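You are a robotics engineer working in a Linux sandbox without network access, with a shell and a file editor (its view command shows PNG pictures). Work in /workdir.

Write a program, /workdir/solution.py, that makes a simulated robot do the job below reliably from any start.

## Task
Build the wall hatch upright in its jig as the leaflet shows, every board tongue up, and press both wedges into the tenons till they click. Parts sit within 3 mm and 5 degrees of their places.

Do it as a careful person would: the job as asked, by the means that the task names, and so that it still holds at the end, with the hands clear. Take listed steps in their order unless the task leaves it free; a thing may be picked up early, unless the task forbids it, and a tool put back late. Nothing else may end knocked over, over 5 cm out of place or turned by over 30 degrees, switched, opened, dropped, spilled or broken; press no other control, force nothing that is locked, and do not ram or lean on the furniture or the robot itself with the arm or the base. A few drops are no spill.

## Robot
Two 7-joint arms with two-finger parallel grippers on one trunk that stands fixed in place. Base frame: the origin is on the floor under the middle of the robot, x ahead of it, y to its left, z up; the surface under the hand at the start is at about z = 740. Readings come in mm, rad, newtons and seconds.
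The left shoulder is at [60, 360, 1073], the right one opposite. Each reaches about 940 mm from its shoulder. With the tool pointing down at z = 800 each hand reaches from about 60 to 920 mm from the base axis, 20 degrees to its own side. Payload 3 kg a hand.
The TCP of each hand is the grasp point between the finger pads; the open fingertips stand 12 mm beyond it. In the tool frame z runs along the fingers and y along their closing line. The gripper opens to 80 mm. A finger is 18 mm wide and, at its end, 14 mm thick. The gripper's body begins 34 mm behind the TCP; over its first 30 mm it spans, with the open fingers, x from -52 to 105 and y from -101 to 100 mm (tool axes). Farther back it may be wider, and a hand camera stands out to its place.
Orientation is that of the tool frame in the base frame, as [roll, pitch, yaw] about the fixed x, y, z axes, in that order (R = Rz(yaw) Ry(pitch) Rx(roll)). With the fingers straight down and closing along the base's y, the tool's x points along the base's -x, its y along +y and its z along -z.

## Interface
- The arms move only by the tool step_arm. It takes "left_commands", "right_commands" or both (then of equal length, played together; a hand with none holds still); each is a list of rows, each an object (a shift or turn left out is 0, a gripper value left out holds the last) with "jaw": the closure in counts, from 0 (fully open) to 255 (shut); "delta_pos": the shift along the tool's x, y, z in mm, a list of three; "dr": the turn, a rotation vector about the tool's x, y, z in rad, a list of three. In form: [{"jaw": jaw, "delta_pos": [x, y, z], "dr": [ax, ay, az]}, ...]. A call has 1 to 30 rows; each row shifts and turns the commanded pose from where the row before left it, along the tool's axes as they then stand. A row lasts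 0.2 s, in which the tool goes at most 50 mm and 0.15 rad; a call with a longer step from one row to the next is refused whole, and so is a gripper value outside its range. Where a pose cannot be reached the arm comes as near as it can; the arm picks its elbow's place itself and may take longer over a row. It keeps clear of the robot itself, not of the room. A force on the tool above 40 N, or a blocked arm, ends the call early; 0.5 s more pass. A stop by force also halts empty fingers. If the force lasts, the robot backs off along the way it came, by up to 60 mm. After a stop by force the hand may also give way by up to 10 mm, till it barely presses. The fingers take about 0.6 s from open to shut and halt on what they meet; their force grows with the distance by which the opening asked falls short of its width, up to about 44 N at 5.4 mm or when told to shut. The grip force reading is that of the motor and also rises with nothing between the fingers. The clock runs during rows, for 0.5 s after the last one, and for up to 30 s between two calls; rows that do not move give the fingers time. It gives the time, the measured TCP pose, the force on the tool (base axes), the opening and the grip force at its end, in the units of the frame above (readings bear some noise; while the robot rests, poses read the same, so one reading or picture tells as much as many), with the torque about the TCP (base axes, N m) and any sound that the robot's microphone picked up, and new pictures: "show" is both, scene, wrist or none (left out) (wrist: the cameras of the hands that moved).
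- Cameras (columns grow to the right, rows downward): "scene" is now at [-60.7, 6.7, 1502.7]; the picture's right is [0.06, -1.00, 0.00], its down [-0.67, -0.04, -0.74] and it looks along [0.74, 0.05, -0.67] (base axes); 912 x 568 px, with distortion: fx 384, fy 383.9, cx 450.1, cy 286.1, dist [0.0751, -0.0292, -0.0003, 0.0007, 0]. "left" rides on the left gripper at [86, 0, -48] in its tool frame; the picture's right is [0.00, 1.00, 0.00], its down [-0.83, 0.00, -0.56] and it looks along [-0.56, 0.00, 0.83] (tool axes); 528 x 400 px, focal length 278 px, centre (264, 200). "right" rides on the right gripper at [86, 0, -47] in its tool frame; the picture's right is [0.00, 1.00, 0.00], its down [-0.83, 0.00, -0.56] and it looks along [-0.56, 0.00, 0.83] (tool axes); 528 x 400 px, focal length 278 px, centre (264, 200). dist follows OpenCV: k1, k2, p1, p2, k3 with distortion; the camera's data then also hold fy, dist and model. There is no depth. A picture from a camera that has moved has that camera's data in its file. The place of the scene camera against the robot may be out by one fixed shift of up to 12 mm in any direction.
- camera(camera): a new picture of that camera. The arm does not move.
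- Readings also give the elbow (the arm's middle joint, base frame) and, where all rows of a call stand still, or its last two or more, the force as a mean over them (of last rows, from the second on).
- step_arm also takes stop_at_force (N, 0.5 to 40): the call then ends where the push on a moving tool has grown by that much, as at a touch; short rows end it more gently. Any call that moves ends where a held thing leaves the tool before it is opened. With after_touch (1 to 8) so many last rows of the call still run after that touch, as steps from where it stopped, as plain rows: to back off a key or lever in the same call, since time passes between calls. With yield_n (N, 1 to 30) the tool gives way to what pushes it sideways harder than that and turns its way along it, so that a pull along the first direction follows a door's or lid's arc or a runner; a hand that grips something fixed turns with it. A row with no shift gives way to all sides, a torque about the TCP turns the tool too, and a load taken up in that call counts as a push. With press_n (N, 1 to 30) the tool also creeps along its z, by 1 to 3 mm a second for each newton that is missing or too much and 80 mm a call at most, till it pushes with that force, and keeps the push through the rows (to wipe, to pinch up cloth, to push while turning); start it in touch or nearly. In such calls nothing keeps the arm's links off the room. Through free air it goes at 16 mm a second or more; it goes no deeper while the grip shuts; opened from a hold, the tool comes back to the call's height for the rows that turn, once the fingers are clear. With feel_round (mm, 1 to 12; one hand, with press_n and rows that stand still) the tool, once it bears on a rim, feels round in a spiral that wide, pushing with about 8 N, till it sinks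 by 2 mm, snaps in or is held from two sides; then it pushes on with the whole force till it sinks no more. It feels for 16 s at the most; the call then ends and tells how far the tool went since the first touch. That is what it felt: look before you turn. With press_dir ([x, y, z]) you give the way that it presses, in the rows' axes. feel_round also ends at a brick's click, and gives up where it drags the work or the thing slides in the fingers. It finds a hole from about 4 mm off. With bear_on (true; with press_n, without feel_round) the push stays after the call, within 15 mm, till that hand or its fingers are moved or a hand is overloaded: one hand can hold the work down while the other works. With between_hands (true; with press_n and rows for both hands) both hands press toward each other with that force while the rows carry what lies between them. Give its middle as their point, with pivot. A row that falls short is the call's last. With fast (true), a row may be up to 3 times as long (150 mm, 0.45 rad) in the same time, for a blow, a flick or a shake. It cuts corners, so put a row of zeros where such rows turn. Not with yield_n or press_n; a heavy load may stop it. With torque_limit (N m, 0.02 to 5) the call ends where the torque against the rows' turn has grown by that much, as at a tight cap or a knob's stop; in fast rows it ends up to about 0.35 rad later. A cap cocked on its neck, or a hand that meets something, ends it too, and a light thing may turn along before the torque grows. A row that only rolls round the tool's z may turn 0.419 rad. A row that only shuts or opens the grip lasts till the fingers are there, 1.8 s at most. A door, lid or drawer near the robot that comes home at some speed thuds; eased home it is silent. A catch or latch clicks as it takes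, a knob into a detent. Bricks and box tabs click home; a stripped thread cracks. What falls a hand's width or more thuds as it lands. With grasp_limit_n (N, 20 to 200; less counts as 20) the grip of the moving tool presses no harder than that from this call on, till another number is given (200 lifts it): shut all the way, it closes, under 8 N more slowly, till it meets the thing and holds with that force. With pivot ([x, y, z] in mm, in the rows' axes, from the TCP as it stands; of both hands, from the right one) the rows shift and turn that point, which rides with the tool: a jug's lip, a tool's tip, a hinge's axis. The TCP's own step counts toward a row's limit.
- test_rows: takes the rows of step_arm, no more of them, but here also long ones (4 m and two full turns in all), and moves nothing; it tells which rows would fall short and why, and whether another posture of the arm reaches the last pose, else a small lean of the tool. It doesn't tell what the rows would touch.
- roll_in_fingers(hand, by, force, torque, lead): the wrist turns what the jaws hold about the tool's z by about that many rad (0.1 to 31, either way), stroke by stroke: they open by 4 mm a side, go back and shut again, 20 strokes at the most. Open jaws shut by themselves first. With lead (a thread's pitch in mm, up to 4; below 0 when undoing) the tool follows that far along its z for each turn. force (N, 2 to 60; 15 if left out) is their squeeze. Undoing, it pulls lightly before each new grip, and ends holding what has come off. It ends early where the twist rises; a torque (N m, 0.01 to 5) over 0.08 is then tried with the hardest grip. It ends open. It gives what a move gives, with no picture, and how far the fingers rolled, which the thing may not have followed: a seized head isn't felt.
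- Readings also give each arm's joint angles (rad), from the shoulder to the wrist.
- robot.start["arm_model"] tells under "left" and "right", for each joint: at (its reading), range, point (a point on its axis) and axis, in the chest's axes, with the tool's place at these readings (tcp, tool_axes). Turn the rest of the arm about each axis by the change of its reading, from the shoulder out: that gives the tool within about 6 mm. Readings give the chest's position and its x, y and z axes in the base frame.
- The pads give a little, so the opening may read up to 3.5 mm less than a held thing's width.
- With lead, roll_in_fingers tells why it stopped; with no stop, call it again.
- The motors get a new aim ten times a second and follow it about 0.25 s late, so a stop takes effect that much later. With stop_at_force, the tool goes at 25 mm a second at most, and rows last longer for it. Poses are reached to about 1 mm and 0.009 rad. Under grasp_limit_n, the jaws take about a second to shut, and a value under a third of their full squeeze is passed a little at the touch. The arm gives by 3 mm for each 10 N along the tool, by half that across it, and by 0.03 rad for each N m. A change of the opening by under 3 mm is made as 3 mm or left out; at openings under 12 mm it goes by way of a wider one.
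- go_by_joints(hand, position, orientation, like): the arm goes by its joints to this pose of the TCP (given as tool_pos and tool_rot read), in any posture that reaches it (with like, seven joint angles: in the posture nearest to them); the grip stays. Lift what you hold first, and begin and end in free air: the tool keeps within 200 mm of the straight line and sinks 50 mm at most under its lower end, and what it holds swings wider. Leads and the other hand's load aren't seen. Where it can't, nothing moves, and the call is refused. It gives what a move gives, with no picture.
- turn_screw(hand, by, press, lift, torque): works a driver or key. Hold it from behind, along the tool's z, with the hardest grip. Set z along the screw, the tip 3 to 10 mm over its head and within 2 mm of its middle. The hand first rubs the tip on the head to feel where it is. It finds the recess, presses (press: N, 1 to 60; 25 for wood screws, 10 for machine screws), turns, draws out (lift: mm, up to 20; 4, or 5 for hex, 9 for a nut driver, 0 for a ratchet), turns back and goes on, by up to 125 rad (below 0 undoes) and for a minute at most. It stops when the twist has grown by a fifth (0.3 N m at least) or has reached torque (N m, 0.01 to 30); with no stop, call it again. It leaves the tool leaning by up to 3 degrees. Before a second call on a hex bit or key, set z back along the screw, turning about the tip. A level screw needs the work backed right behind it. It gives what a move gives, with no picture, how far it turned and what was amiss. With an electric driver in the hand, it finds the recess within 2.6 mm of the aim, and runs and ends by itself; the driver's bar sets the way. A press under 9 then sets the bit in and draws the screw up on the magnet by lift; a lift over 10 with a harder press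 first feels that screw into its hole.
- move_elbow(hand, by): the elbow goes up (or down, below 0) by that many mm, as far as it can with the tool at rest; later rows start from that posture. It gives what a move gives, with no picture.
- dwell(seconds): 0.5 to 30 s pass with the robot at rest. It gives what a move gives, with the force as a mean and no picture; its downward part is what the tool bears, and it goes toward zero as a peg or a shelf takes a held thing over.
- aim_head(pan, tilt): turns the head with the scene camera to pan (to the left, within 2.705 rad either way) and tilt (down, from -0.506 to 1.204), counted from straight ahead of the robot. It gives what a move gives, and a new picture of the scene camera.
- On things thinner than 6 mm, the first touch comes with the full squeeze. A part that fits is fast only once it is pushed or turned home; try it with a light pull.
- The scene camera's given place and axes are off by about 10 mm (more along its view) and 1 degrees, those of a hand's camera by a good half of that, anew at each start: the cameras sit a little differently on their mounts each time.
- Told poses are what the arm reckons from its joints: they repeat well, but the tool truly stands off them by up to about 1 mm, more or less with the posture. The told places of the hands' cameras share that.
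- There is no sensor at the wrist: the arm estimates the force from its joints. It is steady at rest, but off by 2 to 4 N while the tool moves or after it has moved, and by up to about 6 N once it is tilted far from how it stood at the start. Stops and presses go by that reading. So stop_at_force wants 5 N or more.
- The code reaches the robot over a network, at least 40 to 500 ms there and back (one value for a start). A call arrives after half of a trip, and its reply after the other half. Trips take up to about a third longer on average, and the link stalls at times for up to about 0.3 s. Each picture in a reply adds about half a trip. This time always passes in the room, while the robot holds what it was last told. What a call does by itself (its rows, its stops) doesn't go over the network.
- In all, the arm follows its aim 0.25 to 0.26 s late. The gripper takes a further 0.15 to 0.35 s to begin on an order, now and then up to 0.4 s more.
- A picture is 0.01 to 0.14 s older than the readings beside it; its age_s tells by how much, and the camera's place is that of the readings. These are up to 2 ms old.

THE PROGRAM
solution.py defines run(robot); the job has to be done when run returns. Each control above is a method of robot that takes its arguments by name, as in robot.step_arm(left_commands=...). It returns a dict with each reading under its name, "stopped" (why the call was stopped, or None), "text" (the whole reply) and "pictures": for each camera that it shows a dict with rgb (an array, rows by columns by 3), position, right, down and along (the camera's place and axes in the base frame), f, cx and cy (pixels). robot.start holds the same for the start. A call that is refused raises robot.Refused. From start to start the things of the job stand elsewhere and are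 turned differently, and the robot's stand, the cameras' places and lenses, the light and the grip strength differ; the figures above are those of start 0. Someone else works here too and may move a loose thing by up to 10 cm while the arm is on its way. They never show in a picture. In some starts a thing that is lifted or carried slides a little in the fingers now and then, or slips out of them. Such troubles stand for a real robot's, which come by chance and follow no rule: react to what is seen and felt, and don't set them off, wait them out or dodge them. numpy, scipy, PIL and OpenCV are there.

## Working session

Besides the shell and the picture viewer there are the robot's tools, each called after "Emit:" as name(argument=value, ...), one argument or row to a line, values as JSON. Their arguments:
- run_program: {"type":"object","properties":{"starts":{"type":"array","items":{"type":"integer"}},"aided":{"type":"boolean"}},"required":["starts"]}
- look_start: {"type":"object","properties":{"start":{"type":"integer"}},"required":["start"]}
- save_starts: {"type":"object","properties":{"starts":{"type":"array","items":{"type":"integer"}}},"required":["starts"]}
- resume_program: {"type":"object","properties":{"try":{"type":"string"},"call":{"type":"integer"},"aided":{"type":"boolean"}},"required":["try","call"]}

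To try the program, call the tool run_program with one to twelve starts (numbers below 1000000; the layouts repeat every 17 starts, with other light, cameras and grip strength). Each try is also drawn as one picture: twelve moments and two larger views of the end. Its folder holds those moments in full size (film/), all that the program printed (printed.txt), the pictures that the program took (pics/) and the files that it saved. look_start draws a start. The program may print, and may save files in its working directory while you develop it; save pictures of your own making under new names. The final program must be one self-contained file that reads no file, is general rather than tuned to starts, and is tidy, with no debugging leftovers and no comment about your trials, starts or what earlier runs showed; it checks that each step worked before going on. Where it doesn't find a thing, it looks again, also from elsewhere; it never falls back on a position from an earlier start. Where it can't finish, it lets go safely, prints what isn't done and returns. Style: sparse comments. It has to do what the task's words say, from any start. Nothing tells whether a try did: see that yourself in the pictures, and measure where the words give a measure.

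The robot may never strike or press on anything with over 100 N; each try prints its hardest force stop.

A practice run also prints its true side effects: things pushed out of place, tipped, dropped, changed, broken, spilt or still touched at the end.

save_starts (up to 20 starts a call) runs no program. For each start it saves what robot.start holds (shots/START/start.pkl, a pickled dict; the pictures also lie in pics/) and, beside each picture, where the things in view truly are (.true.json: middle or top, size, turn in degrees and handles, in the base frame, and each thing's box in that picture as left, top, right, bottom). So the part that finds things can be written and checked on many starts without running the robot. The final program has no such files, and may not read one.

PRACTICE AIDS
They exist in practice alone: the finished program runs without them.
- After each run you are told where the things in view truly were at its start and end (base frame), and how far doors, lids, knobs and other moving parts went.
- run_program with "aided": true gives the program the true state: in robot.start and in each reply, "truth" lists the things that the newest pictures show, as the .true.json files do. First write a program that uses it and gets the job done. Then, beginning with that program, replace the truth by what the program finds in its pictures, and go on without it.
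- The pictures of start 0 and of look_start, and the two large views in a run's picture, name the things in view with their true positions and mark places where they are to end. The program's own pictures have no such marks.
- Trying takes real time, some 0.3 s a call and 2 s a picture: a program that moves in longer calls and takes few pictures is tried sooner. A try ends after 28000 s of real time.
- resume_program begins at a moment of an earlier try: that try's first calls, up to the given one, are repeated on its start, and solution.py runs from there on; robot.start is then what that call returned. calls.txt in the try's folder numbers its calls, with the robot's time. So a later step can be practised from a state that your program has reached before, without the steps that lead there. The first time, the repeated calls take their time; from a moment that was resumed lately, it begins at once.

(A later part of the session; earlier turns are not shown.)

```bash
cd /workdir && ls && wc -l src/*.py && cat build.sh && cat src/a_geo.py src/b_parts.py src/c_arm.py
```

```text
K0.pkl
__pycache__
ana.py
ba.pkl
ba1.py
ba2.py
ba3.py
build.sh
data.py
debug.py
ev.py
ev_pick.pkl
exp1.py
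exp2.py
exp3.py
exp4.py
exp5.py
exp6.py
exp7.py
exp8.py
fake.py
fits.pkl
fo.py
kin.py
lc.py
lc.sh
lg.sh
lib0.py
lib1.py
lib2.py
meas.py
mem.txt
mkresume.py
mont.py
mounts.pkl
mounts2.pkl
off.py
pics
resume.py
runs
sh.py
shots
show.py
simik.py
solution.py
src
src_bak1
src_bak2
src_bak3
src_bak4
src_bak5
start0
stub.py
t1.py
t10.py
t11.py
t12.py
t13.py
t14.py
t15.py
t16.py
t2.py
t20.py
t21.py
t22.py
t23.py
t24.py
t25.py
t26.py
t27.py
t3.py
t30.py
t31.py
t32.py
t33.py
t34.py
t35.py
t36.py
t37.py
t38.py
t39.py
t4.py
t5.py
t6.py
t7.py
t8.py
t9.py
tints.pkl
tools.py
torture.py
tracks.pkl
v
wp.py
  125 src/a_geo.py
  214 src/b_parts.py
  193 src/c_arm.py
  215 src/d_fit.py
  245 src/e_find.py
  370 src/f_plan.py
   57 src/g_move.py
  257 src/h_eyes.py
  280 src/i_job.py
 1956 total
#!/bin/bash
# build.sh [extra files]: development build; build.sh final: the program alone
cd /workdir
if [ "$1" = final ]; then cat src/[a-z]_*.py > solution.py; else cat src/[a-z]_*.py debug.py "$@" > solution.py; fi
python -m py_compile solution.py; python -m pyflakes solution.py 2>/dev/null | head
"""Builds the wall hatch in its jig: rail, stiles, boards, top rail, wedges.

Poses are 4 x 4 matrices in mm. A box is the matrix that maps the cube [-1, 1]^3 onto it.
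"""
import collections
import contextlib
import functools
import itertools

import cv2
import numpy as np
from numpy.linalg import inv, norm
from scipy.spatial.transform import Rotation

RANDOM = np.random.default_rng(0)
X, Y, Z = np.eye(3)
CORNERS = np.array(list(itertools.product((-1, 1), repeat=3)))


class Trouble(Exception):
    """A step did not work out."""


class Unfinishable(Exception):
    """There is no use in trying on."""


class Lost(Trouble):
    """A part is not where it was thought to be."""

    def __init__(self, thing):
        super().__init__(f'lost track of a {thing.kind.name}')
        self.thing = thing


# ---------------------------------------------------------------- geometry

def frame(position=(0, 0, 0), axes=np.eye(3)):
    T = np.eye(4)
    T[:3, :3], T[:3, 3] = axes, position
    return T


def shift(x=0, y=0, z=0):
    return frame((x, y, z))


def turn(axis, degrees):
    return frame(axes=Rotation.from_rotvec(np.multiply(axis, degrees), degrees=True).as_matrix())


def twist(v):
    return frame(v[:3], Rotation.from_rotvec(v[3:]).as_matrix())


def unit(v):
    return v / (norm(v, axis=-1, keepdims=True) + 1e-9)


def aimed(position, z, y):
    z = unit(np.asarray(z, float))
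    x = unit(np.cross(y, z))
    return frame(position, np.column_stack([x, np.cross(z, x), z]))


def carry(T, points):
    return points @ T[:3, :3].T + T[:3, 3]


def rotation_vector(R):
    sine = np.stack([R[..., 2, 1] - R[..., 1, 2], R[..., 0, 2] - R[..., 2, 0], R[..., 1, 0] - R[..., 0, 1]], -1) / 2
    cosine = (R[..., 0, 0] + R[..., 1, 1] + R[..., 2, 2] - 1) / 2
    return unit(sine) * np.arctan2(norm(sine, axis=-1), cosine)[..., None]


def roll_pitch_yaw(T):
    yaw = np.arctan2(T[1, 0], T[0, 0])
    R = turn(Z, -np.degrees(yaw)) @ T
    return [float(a) for a in (np.arctan2(-R[1, 2], R[1, 1]), np.arctan2(-R[2, 0], R[0, 0]), yaw)]


def box(*spans):
    spans = np.array([s if np.ndim(s) else (-s, s) for s in spans], float)
    return frame(spans.mean(1), np.diag(np.ptp(spans, axis=1) / 2))


def clearance(moving, fixed, most=40.0):
    """Least gap between each set of moving boxes (..., k, 4, 4) and the fixed ones (m, 4, 4)."""
    sets = moving.reshape(-1, *moving.shape[-3:])
    least = np.full(len(sets), float(most))
    middle, half = sets[..., :3, 3], abs(sets[..., :3, :3]).sum(-1)
    for B in fixed:
        n, k = np.nonzero((abs(middle - B[:3, 3]) - half - abs(B[:3, :3]).sum(-1)).max(-1) < least[:, None])
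        if not len(n):
            continue
        a, b = sets[n, k, :3, :3], B[:3, :3]
        ua, ub = unit(a.swapaxes(1, 2)), np.broadcast_to(unit(b.T), a.shape)
        axes = np.concatenate([ua, ub, unit(np.cross(ua[:, :, None], ub[:, None] + 1e-4)).reshape(-1, 9, 3)], 1)
        apart = abs(axes @ (middle[n, k] - B[:3, 3])[..., None])[..., 0]
        np.minimum.at(least, n, (apart - abs(axes @ a).sum(-1) - abs(axes @ b).sum(-1)).max(1))
    return least.reshape(moving.shape[:-3])


def hidden(eye, points, boxes):
    """Which points the boxes hide from the eye."""
    result = np.zeros(len(points), bool)
    for B in inv(boxes):
        start = carry(B, eye)
        way = carry(B, points) - start + 1e-9
        a, b = (-1 - start) / way, (1 - start) / way
        enter, leave = np.minimum(a, b).max(1), np.maximum(a, b).min(1)
        result |= (enter < leave) & (enter < 1) & (enter > 0)
    return result


def grown(boxes, mm):
    result = boxes.copy()
    result[..., :3, :3] *= 1 + mm / norm(boxes[..., :3, :3], axis=-2, keepdims=True)
    return result


def depth_in(points, boxes):
    """How deep each point lies in any of the boxes; below zero outside."""
    depths = [((1 - abs(carry(inv(B), points))) * norm(B[:3, :3], axis=0)).min(-1) for B in boxes]
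    return np.max([np.full(points.shape[:-1], -np.inf), *depths], 0)

# ---------------------------------------------------------------- shapes

HAND = np.array([box(21, 101, (-62, -34)), box(32, 102, (-128, -62)), box((-52, -20), 24, (-84, -43)),
                 box((30, 80), 10, (-84, -58)), box((74, 105), 15, (-78, -38)),
                 box(44, 44, (-157, -100)), box((44, 90), 28, (-150, -104))])
FINGER = np.array([box(9, (0, 14), (-10, 12)), shift(0, 15, -19) @ turn(X, 40) @ box(10, 5, 12),
                   box(10.5, (10, 27), (-34, -23))])
EDGE_STEP = 1.5
# Log ratios red / green and green / blue, less those of the bench top, with their tolerances.
BROWN = (0.165, 0.035), (0.115, 0.1)
PALE = (0.005, 0.015), (0.05, 0.06)
GREEN = (-0.19, -0.04), (0.1, 0.06)


def hand_boxes(opening):
    finger = shift(0, opening / 2) @ FINGER
    return np.concatenate([finger, turn(Z, 180) @ finger, HAND])


def block(*spans, bevel=0.0, on='+z', beside='-x+x-y+y'):
    """A convex solid as rows of (normal, offset), bevelled where the faces in on meet those in beside."""
    B = box(*spans)
    faces = {sign + 'xyz'[i]: np.append(s * n, -s * n @ B[:3, 3] - B[i, i])
             for i, n in enumerate((X, Y, Z)) for sign, s in (('-', -1), ('+', 1))}
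    return np.array([*faces.values()] + [(faces[a] + faces[b] + [0, 0, 0, bevel]) / 2 ** 0.5
                                         for a in faces for b in faces if bevel and a in on and b in beside])


def taper(x, y, z, bottom, top):
    """A block that narrows across y, from the width top to the width bottom."""
    slope = (top - bottom) / 2 / (z[1] - z[0])
    flanks = [np.array([0, s, -slope, slope * z[0] - bottom / 2 - s * y]) / np.hypot(1, slope) for s in (-1, 1)]
    return np.vstack([block(x, 1, z)[[0, 1, 4, 5]], flanks])


class Kind:
    """What one sort of thing looks like, the room it takes, where it can be gripped and which marks on it lead the way in."""

    def __init__(self, name, colour, hull, solids, cuts=(), marks=(), flips=(0, 180)):
        self.name, self.colour, self.hull, self.solids, self.cuts = name, colour, np.array(hull), solids, cuts
        self.marks = np.array(marks, float)
        self.flips = [turn(Z, a) for a in flips]
        self.middle, self.size = self.hull[0, :3, 3], 2 * np.diag(self.hull[0])[:3]
        self.length = np.eye(3)[self.size.argmax()]
        self.core = aimed(self.middle, self.length, X + Y / 1e6)
        self.grips = np.zeros((0, 4, 4))
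        self.widths, self.depths, self.costs = np.zeros((3, 0))
        self.points, self.tangents, self.faces = self.trace_edges()
        scattered = np.concatenate([carry(B, RANDOM.uniform(-0.8, 0.8, (40, 3))) for B in self.hull])
        self.inside = scattered[self.contains(scattered)]

    def contains(self, points):
        def within(bodies):
            return np.any([(points @ body[:, :3].T < -body[:, 3]).all(-1) for body in bodies], 0)
        return within(self.solids) & ~within(self.cuts) if self.cuts else within(self.solids)

    def trace_edges(self):
        """Points along the edges, with the direction and the two faces' normals at each."""
        planes = np.unique(np.concatenate([*self.solids, *(-cut for cut in self.cuts)]).round(6), axis=0)
        steps, found = (np.arange(-120, 180) + 0.43) * EDGE_STEP, {}
        for a, b in itertools.combinations(planes, 2):
            tangent = np.cross(a[:3], b[:3])
            if norm(tangent) > 0.1:
                tangent = unit(tangent) * np.sign(tangent @ [1, 2, 4])
                dual = inv([a[:3], b[:3], tangent])
                points = dual @ [-a[3], -b[3], 0] + steps[:, None] * tangent
                around = np.array([[-1, -1, 0], [-1, 1, 0], [1, -1, 0], [1, 1, 0]]) @ dual.T * 0.02
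                solid = self.contains(points[:, None] + around)
                for point in points[solid[:, 0] & ~solid[:, 3] & (solid[:, 1] == solid[:, 2])]:
                    found.setdefault((*point.round(2), *tangent.round(2)), (point, tangent, (a[:3], b[:3])))
        return [np.array(column) for column in zip(*found.values())]

    def add_grips(self, face, approach, closing, width, depths, leans, spots=(0,), cost=0.0):
        """Grips from one face, the fingertips so deep past it: at spots along it, leaning about the closing line."""
        rows = list(itertools.product(depths, both(leans), both(spots), (1, -1)))
        grips = np.array([aimed(face + np.cross(approach, closing) * spot + approach * (depth - tip_depth(lean)),
                                approach, closing * side) @ turn(Y, lean) for depth, lean, spot, side in rows])
        costs = np.array([cost + 0.5 * depths.index(depth) + abs(lean) / 100 + (spot / 70) ** 2
                          for depth, lean, spot, _ in rows])
        free = clearance(grips[:, None] @ HAND, self.hull) > 3.5
        self.grips = np.concatenate([self.grips, grips[free]])
        self.widths = np.append(self.widths, [width] * free.sum())
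        self.depths = np.append(self.depths, np.array(rows)[free, 0])
        self.costs = np.append(self.costs, costs[free])


def tip_depth(lean):
    return 12 * np.cos(np.radians(lean)) + 9 * abs(np.sin(np.radians(lean)))


def both(values):
    return sorted({s * v for v in values for s in (1, -1)})


RAIL_HEIGHT, BOARD_HEIGHT, TONGUE, STILE_BODY = 34, 36, 5.5, 217
MORTISE_Y, TENON_Y, FOOT, HEAD, JIG_WALL = 116, -4, 30, 34, 25.7
NOTCHES = range(-125, 126, 50)


def make_rail(name, tongued):
    tongue = (1.75, 94, (RAIL_HEIGHT, RAIL_HEIGHT + TONGUE))
    body = (13, 140, (0, RAIL_HEIGHT))
    cuts = [block(7.4, (y - 10.4, y + 10.4), (-1, 35)) for y in (MORTISE_Y, -MORTISE_Y)]
    marks = [(0, MORTISE_Y, 0), (0, -MORTISE_Y, 0)]
    if tongued:
        kind = Kind(name, BROWN, [box(*body), box(*tongue)], [block(*body), block(*tongue, bevel=1, beside='-x+x')], cuts, marks)
    else:
        kind = Kind(name, BROWN, [box(*body)], [block(*body)], cuts + [block(2.5, 106, (-1, 6))], marks)
    leans, spots, height = (0, 10, 20, 30), (0, 25, 50, 80), RAIL_HEIGHT + TONGUE * tongued
    kind.add_grips(Z * RAIL_HEIGHT, -Z, X, 26, (24, 17), leans, spots)
    kind.add_grips(Z * RAIL_HEIGHT, -Z, X, 26, (11,), (0, 20), (0, 40), cost=2)
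    kind.add_grips(Z * 0, Z, X, 26, (23, 13), (0, 15, 30), (0, 40, 80))
    for s in (X, -X):
        kind.add_grips(s * 13 + Z * height / 2, -s, Z, height, (22,), (0, 15, 30), (0, 40, 80))
    return kind


def make_stile():
    body, tenon = (13, 17, (0, STILE_BODY)), (7, (TENON_Y - 10, TENON_Y + 10), (-FOOT, STILE_BODY + HEAD))
    top = STILE_BODY + HEAD
    kind = Kind('stile', BROWN, [box(*body), box(*tenon)], [block(*body), block(*tenon, bevel=2, on='-z+z')],
                [block(6.5, (9.3, 18), (-1, STILE_BODY + 1)), taper(8, TENON_Y, (top - 20, top + 1), 2, 7.2)],
                [(0, TENON_Y, -FOOT)], flips=(0,))
    leans, spots = (0, 10, 20, 35), (0, 25, 50)
    for s in (X, -X):
        kind.add_grips(s * 13 + kind.middle, -s, Y, 34, (22.5, 17), leans, spots)
    for s in (Y, -Y):
        kind.add_grips(s * 17 + kind.middle, -s, X, 26, (27,), leans, spots)
        kind.add_grips(s * 17 + kind.middle, -s, X, 26, (15,), (0, 20), (0, 40), cost=1.5)
    kind.add_grips(Y * TENON_Y + Z * top, -Z, X, 14, (30,), (0, 10), cost=0.5)
    return kind


def make_board(name, slotted):
    body, tongue = (6, 102, (0, BOARD_HEIGHT)), (1.75, 102, (BOARD_HEIGHT, BOARD_HEIGHT + TONGUE))
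    solids = [block(*body, bevel=1.5, on='-z+z', beside='-x+x'), block(*tongue, bevel=1, beside='-x+x')]
    cuts = [block(2.5, 103, (-1, 6))] + [block(7, 36, (15, 27), bevel=3.5, on='-z+z', beside='-y+y')] * slotted
    kind = Kind(name, BROWN if slotted else PALE, [box(*body), box(*tongue)], solids, cuts, [Y * 102, -Y * 102])
    height, spots = BOARD_HEIGHT + TONGUE, (0, 6, 12, 18, 25, 40)
    kind.add_grips(Z * BOARD_HEIGHT, -Z, X, 12, (22,), (0, 10, 15, 20), spots)
    kind.add_grips(Z * BOARD_HEIGHT, -Z, X, 12, (31,), (0, 5, 10), spots, cost=0.2)
    kind.add_grips(Z * BOARD_HEIGHT, -Z, X, 12, (22,), (0, 20), (80,))
    kind.add_grips(Z * BOARD_HEIGHT, -Z, X, 12, (11,), (0, 20), (0, 25, 70), cost=2)
    kind.add_grips(Z * 0, Z, X, 12, (24, 12), (0, 20), (0, 40, 80))
    for s in (X, -X):
        kind.add_grips(s * 6 + Z * height / 2, -s, Z, height, (16, 10, 8), (0, 25), (0, 40, 70))
    return kind


def make_wedge():
    kind = Kind('wedge', BROWN, [box(6.5, 4, (0, 38))], [taper(6.5, 0, (0, 38), 2, 8)], marks=[(0, 0, 0)])
    kind.add_grips(Z * 38, -Z, X, 13, (12,), (0, 10, 20))
    for s in (1, -1):
        flank = turn(X, -4.5 * s)[:3, 1] * s
        kind.add_grips(Y * 3.3 * s + Z * 29, -flank, X, 13, (12, 5.5, 4.5, 3.5), (0, 10, 20))
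        kind.add_grips(X * 6.5 * s + Z * 29, -X * s, Y, 7.5, (11, 8), (0, 15, 30), cost=0.5)
    return kind


def make_jig():
    walls = [(x, y, (0, JIG_WALL)) for x in ((13.8, 32), (-32, -13.8)) for y in ((50, 130), (-130, -50))]
    stops = [(19.4, y, (0, 20)) for y in ((141.2, 152.8), (-152.8, -141.2))]
    plate = (50, 165, (-12, 0))
    return Kind('jig', GREEN, [box(*plate)] + [box(*b) for b in walls + stops],
                [block(*plate, bevel=1)] + [block(*b, bevel=1.5) for b in walls + stops])


def make_holder():
    blocks = [(15.3, 58.3, (0, 5)), (15.3, 44.3, (0, 18.8))]
    return Kind('wedge holder', GREEN, [box(*b) for b in blocks], [block(*b) for b in blocks])


def make_rack():
    strips, ends = ((60, 80), (-80, -60)), [-143.5, *(x + side for x in NOTCHES for side in (-6.7, 6.7)), 143.5]
    blocks = [(143.5, y, (0, 8)) for y in strips] + [(10, 60, (0, 6))]
    blocks += [(x, y, (0, 18.3)) for x in zip(ends[::2], ends[1::2]) for y in strips]
    return Kind('board rack', GREEN, [box(*b) for b in blocks], [block(*b) for b in blocks])


JIG, HOLDER, RACK, STILE, WEDGE = make_jig(), make_holder(), make_rack(), make_stile(), make_wedge()
TONGUED_RAIL, GROOVED_RAIL = make_rail('tongued rail', True), make_rail('grooved rail', False)
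PALE_BOARD, SLOTTED_BOARD = make_board('pale board', False), make_board('slotted board', True)
PARTS = collections.Counter({TONGUED_RAIL: 1, STILE: 2, PALE_BOARD: 5, SLOTTED_BOARD: 1, GROOVED_RAIL: 1, WEDGE: 2})
NESTS = {RACK: [((PALE_BOARD, SLOTTED_BOARD), shift(x, 0, 8)) for x in NOTCHES],
         HOLDER: [((WEDGE,), shift(0, y, 6)) for y in (25, -25)]}


class Thing:
    def __init__(self, kind, pose):
        self.kind, self.pose = kind, pose

    @property
    def boxes(self):
        return self.pose @ self.kind.hull

    @property
    def middle(self):
        return carry(self.pose, self.kind.middle)

    @property
    def span(self):
        """The way from one end to the other."""
        return self.pose[:3, :3] @ (self.kind.length * self.kind.size)

    @contextlib.contextmanager
    def imagined_at(self, pose):
        before, self.pose = self.pose, pose
        yield
        self.pose = before


def boxes_of(things):
    return np.concatenate([HAND[:0], *(thing.boxes for thing in things)])

# ---------------------------------------------------------------- arms

REST = np.array([0.2, 0.5, 0.0, 1.7, 0.0, 1.0, -0.8])
STIFF = np.array([0.5, 1.0, 0.7, 0.3, 0.25, 0.3, 0.05])
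STRETCHED = 0.52


class Chain:
    """Kinematics and rough shape of one arm."""

    def __init__(self, start, name):
        model = start['arm_model'][name]
        chest = frame(start['chest position'], np.transpose(start['chest axes']))
        self.side = 1 if name == 'left' else -1
        self.zero = np.array(model['at'])
        self.low, self.high = np.transpose(model['range']).copy()
        self.low[3] = STRETCHED
        self.points = p = carry(chest, np.array(model['point']))
        self.axes = a = unit(np.array(model['axis']) @ chest[:3, :3].T)
        self.tool = chest @ aimed(model['tcp'], model['tool_axes'][2], model['tool_axes'][1])
        self.screws = np.zeros((7, 4, 4))
        self.screws[:, :3, :3] = np.cross(np.eye(3), a[:, None])
        self.screws[:, :3, 3] = np.cross(p, a)
        elbow_axis, wrist_axis = (v * np.sign(v @ Y) * -self.side for v in (a[3], a[5]))
        forearm = aimed(p[5], a[4] * np.sign(a[4] @ (p[5] - p[3])), wrist_axis)
        wrist = aimed(p[5], self.tool[:3, 2], wrist_axis)
        out = np.sign(wrist[:3, 0] @ (p[6] - p[5]))
        self.links = np.array([aimed(p[1], p[3] - p[1], elbow_axis) @ box(75, 110, (0, 390)),
                               forearm @ box(62, 62, (-400, -150)), forearm @ box(55, (-50, 125), (-190, 48)),
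                               wrist @ box(sorted([-48 * out, 132 * out]), (-44, 50), (-82, 51))])
        self.link_joints = [2, 4, 4, 5]
        self.stock = np.clip(RANDOM.normal(REST, [0.6, 0.45, 0.5, 0.6, 1.6, 0.6, 1.8], (40000, 7)), self.low, self.high)
        self.stock_keys = self.key(self.reach(self.stock))

    @staticmethod
    def key(T):
        return np.concatenate([T[:, :3, 3] / 250, T[:, :3, 0] * 0.7, T[:, :3, 2] * 1.3], 1).astype(np.float32)

    def frames(self, q):
        angle = (q - self.zero)[..., None, None]
        steps = np.eye(4) + np.sin(angle) * self.screws + (1 - np.cos(angle)) * (self.screws @ self.screws)
        for i in range(1, 7):
            steps[..., i, :, :] = steps[..., i - 1, :, :] @ steps[..., i, :, :]
        return steps

    def reach(self, q):
        return self.frames(q)[..., 6, :, :] @ self.tool

    def boxes(self, q, on_tool, tool=None):
        frames = self.frames(q)
        tool = frames[..., 6, :, :] @ self.tool if tool is None else tool
        return np.concatenate([tool[..., None, :, :] @ on_tool, frames[..., self.link_joints, :, :] @ self.links], -3)

    def strain(self, q):
        room = np.minimum(q - self.low, self.high - q)
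        return ((q - REST) ** 2 @ STIFF) * 0.3 + (np.maximum(0.35 - room, 0) ** 2).sum(-1) * 12

    def solve(self, goals, q, rounds, ease=0.0):
        """Least-motion inverse kinematics, as the arm does it; with ease it also relaxes the posture."""
        for i in range(rounds + 1):
            frames = self.frames(q)
            tool = frames[:, 6] @ self.tool
            error = np.concatenate([goals[:, :3, 3] - tool[:, :3, 3],
                                    300 * rotation_vector(goals[:, :3, :3] @ tool[:, :3, :3].swapaxes(1, 2))], 1)
            if i == rounds:
                return q, norm(error, axis=1) < 0.5
            axes = (frames[..., :3, :3] @ self.axes[..., None])[..., 0]
            arms = tool[:, None, :3, 3] - (frames[..., :3, :3] @ self.points[..., None])[..., 0] - frames[..., :3, 3]
            J = np.concatenate([np.cross(axes, arms), 300 * axes], 2)
            wish = (REST - q) * STIFF + 3 * (np.maximum(self.low + 0.35 - q, 0) - np.maximum(q + 0.35 - self.high, 0))
            wish = wish * (ease if i < rounds - 5 else 0)
            rest = error[..., None] - J.swapaxes(1, 2) @ wish[..., None]
            step = wish + (J @ np.linalg.solve(J.swapaxes(1, 2) @ J + 10 * np.eye(6), rest))[..., 0]
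            q = np.clip(q + step / np.maximum(1, abs(step).max(1, keepdims=True) / 0.4), self.low, self.high)

    def postures(self, goals, seeds=4):
        """A few relaxed postures for each tool pose: (n, seeds, 7), and which of them reach it."""
        nearness = 2 * self.key(goals) @ self.stock_keys.T - (self.stock_keys ** 2).sum(1)
        q = self.stock[np.argpartition(-nearness, seeds, axis=1)[:, :seeds]].reshape(-1, 7)
        q, good = self.solve(np.repeat(goals, seeds, 0), q, 22, ease=0.25)
        return q.reshape(-1, seeds, 7), good.reshape(-1, seeds)

    def spare_reach(self, T):
        shoulder, elbow, wrist = self.points[[1, 3, 5]]
        length = norm(elbow - shoulder) + norm(wrist - elbow)
        at_tool, seen = carry(inv(self.tool), wrist), (inv(T) @ np.append(shoulder, 1))[..., :3]
        return length - np.hypot(norm(seen[..., :2], axis=-1) - norm(at_tool[:2]), seen[..., 2] - at_tool[2])


class Arm(Chain):
    """One arm's state and its plain moves."""

    def __init__(self, robot, name):
        super().__init__(robot.start, name)
        self.robot, self.name = robot, name
        self.load = self.grip = self.other = None
        self.read(robot.start)
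        self.aim, self.heard, self.goes = self.pose, '', 0
        self.picture, self.bench_tint = robot.start['pictures'][name], 0.0
        self.mount = inv(self.pose) @ told_pose(self.picture)

    def read(self, reply):
        position, angles, joints, self.width = (reply[f'{self.name}_{key}']
                                                for key in ('tool_pos', 'tool_rot', 'joint angles', 'width'))
        self.q, self.pose = np.array(joints), frame(position, Rotation.from_euler('xyz', angles).as_matrix())
        if self.load:
            self.load.pose = self.pose @ inv(self.grip)

    def hold(self, thing, grip):
        self.load, self.grip, self.goes = thing, grip, 0

    @property
    def on_tool(self):
        hand = hand_boxes(self.width)
        return np.concatenate([hand, inv(self.grip) @ self.load.kind.hull]) if self.load else hand

    @property
    def body(self):
        return self.boxes(self.q, hand_boxes(self.width), self.pose)

    def view_from(self, tool, opening):
        """What the camera would have before it at a tool pose."""
        blockers = np.concatenate([tool @ hand_boxes(opening)[:2 * len(FINGER)], self.other.body])
        return View(self.picture, tool @ self.mount, blockers, self.bench_tint)

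    def shoot(self):
        self.picture = self.robot.camera(camera=self.name)['pictures'][self.name]
        return self.view_from(self.pose, self.width)

    def take_in(self, reply):
        self.heard += str(reply.get('heard', ''))
        for arm in (self, self.other):
            arm.read(reply)
        for arm in (self, self.other):
            if arm.load and arm.width < 2:
                lost, arm.load = arm.load, None
                raise Lost(lost)
        return reply

    def call(self, control, aim, **arguments):
        """Makes a move; tells whether it went all the way."""
        reply = control(**arguments)
        arrived = not reply['stopped'] and not any('out of reach' in key for key in reply)
        self.read(reply)
        self.aim = aim if arrived else self.pose
        self.take_in(reply)
        if 'left the tool' in str(reply['stopped']):
            self.take_in(self.robot.dwell(seconds=0.6))
        return arrived

    def step(self, aim, rows, **options):
        return self.call(self.robot.step_arm, aim, **{f'{self.name}_commands': rows}, **options)

    def slide(self, goal, stride=25, **options):
        """A straight move of the tool."""
        start = self.aim
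        way, spin = (goal - start)[:3, 3], rotation_vector(start[:3, :3].T @ goal[:3, :3])
        n = min(29, int(1 + max(norm(way) / stride, norm(spin) / 0.1)))
        axes = start[:3, :3] @ Rotation.from_rotvec(np.arange(n)[:, None] * spin / n).as_matrix()
        return self.step(goal, [{'delta_pos': (way @ a / n).tolist(), 'dr': (spin / n).tolist()} for a in axes] + [{}], **options)

    def lower(self, height, force, stride=25):
        """Lowers the tool to a height or a touch; gives what is left of the way."""
        if self.aim[2, 3] > height:
            self.slide(shift(0, 0, height - self.aim[2, 3]) @ self.aim, stride, stop_at_force=force)
        return self.pose[2, 3] - height

    def bear_down(self, way, force):
        """A level move under a steady push down."""
        self.slide(frame(way) @ self.aim, 6, press_n=force, press_dir=(-self.aim[2, :3]).tolist(), stop_at_force=22)
        self.aim = self.pose

    def feel_in(self):
        self.step(self.aim, [{}] * 3, press_n=10, feel_round=3, press_dir=(-self.aim[2, :3]).tolist())
        self.aim = self.pose

    def jaws(self, opening):
        self.step(self.aim, [{'jaw': round(255 * (1 - min(opening, 80) / 80))}])

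    def swing(self, q, pose):
        """Goes to a nearby posture by the joints or, where the robot refuses that, by short straight moves."""
        try:
            arrived = self.call(self.robot.go_by_joints, pose, hand=self.name, position=pose[:3, 3].tolist(),
                                orientation=roll_pitch_yaw(pose), like=q.tolist())
        except self.robot.Refused:
            arrived = all(self.slide(stop) for stop in [*self.reach(np.linspace(self.q, q, 7)[1:-1]), pose])
        if not arrived:
            raise Trouble(f'the {self.name} arm was stopped on its way')


def told_pose(picture):
    return aimed(picture['position'], picture['along'], picture['down'])
```

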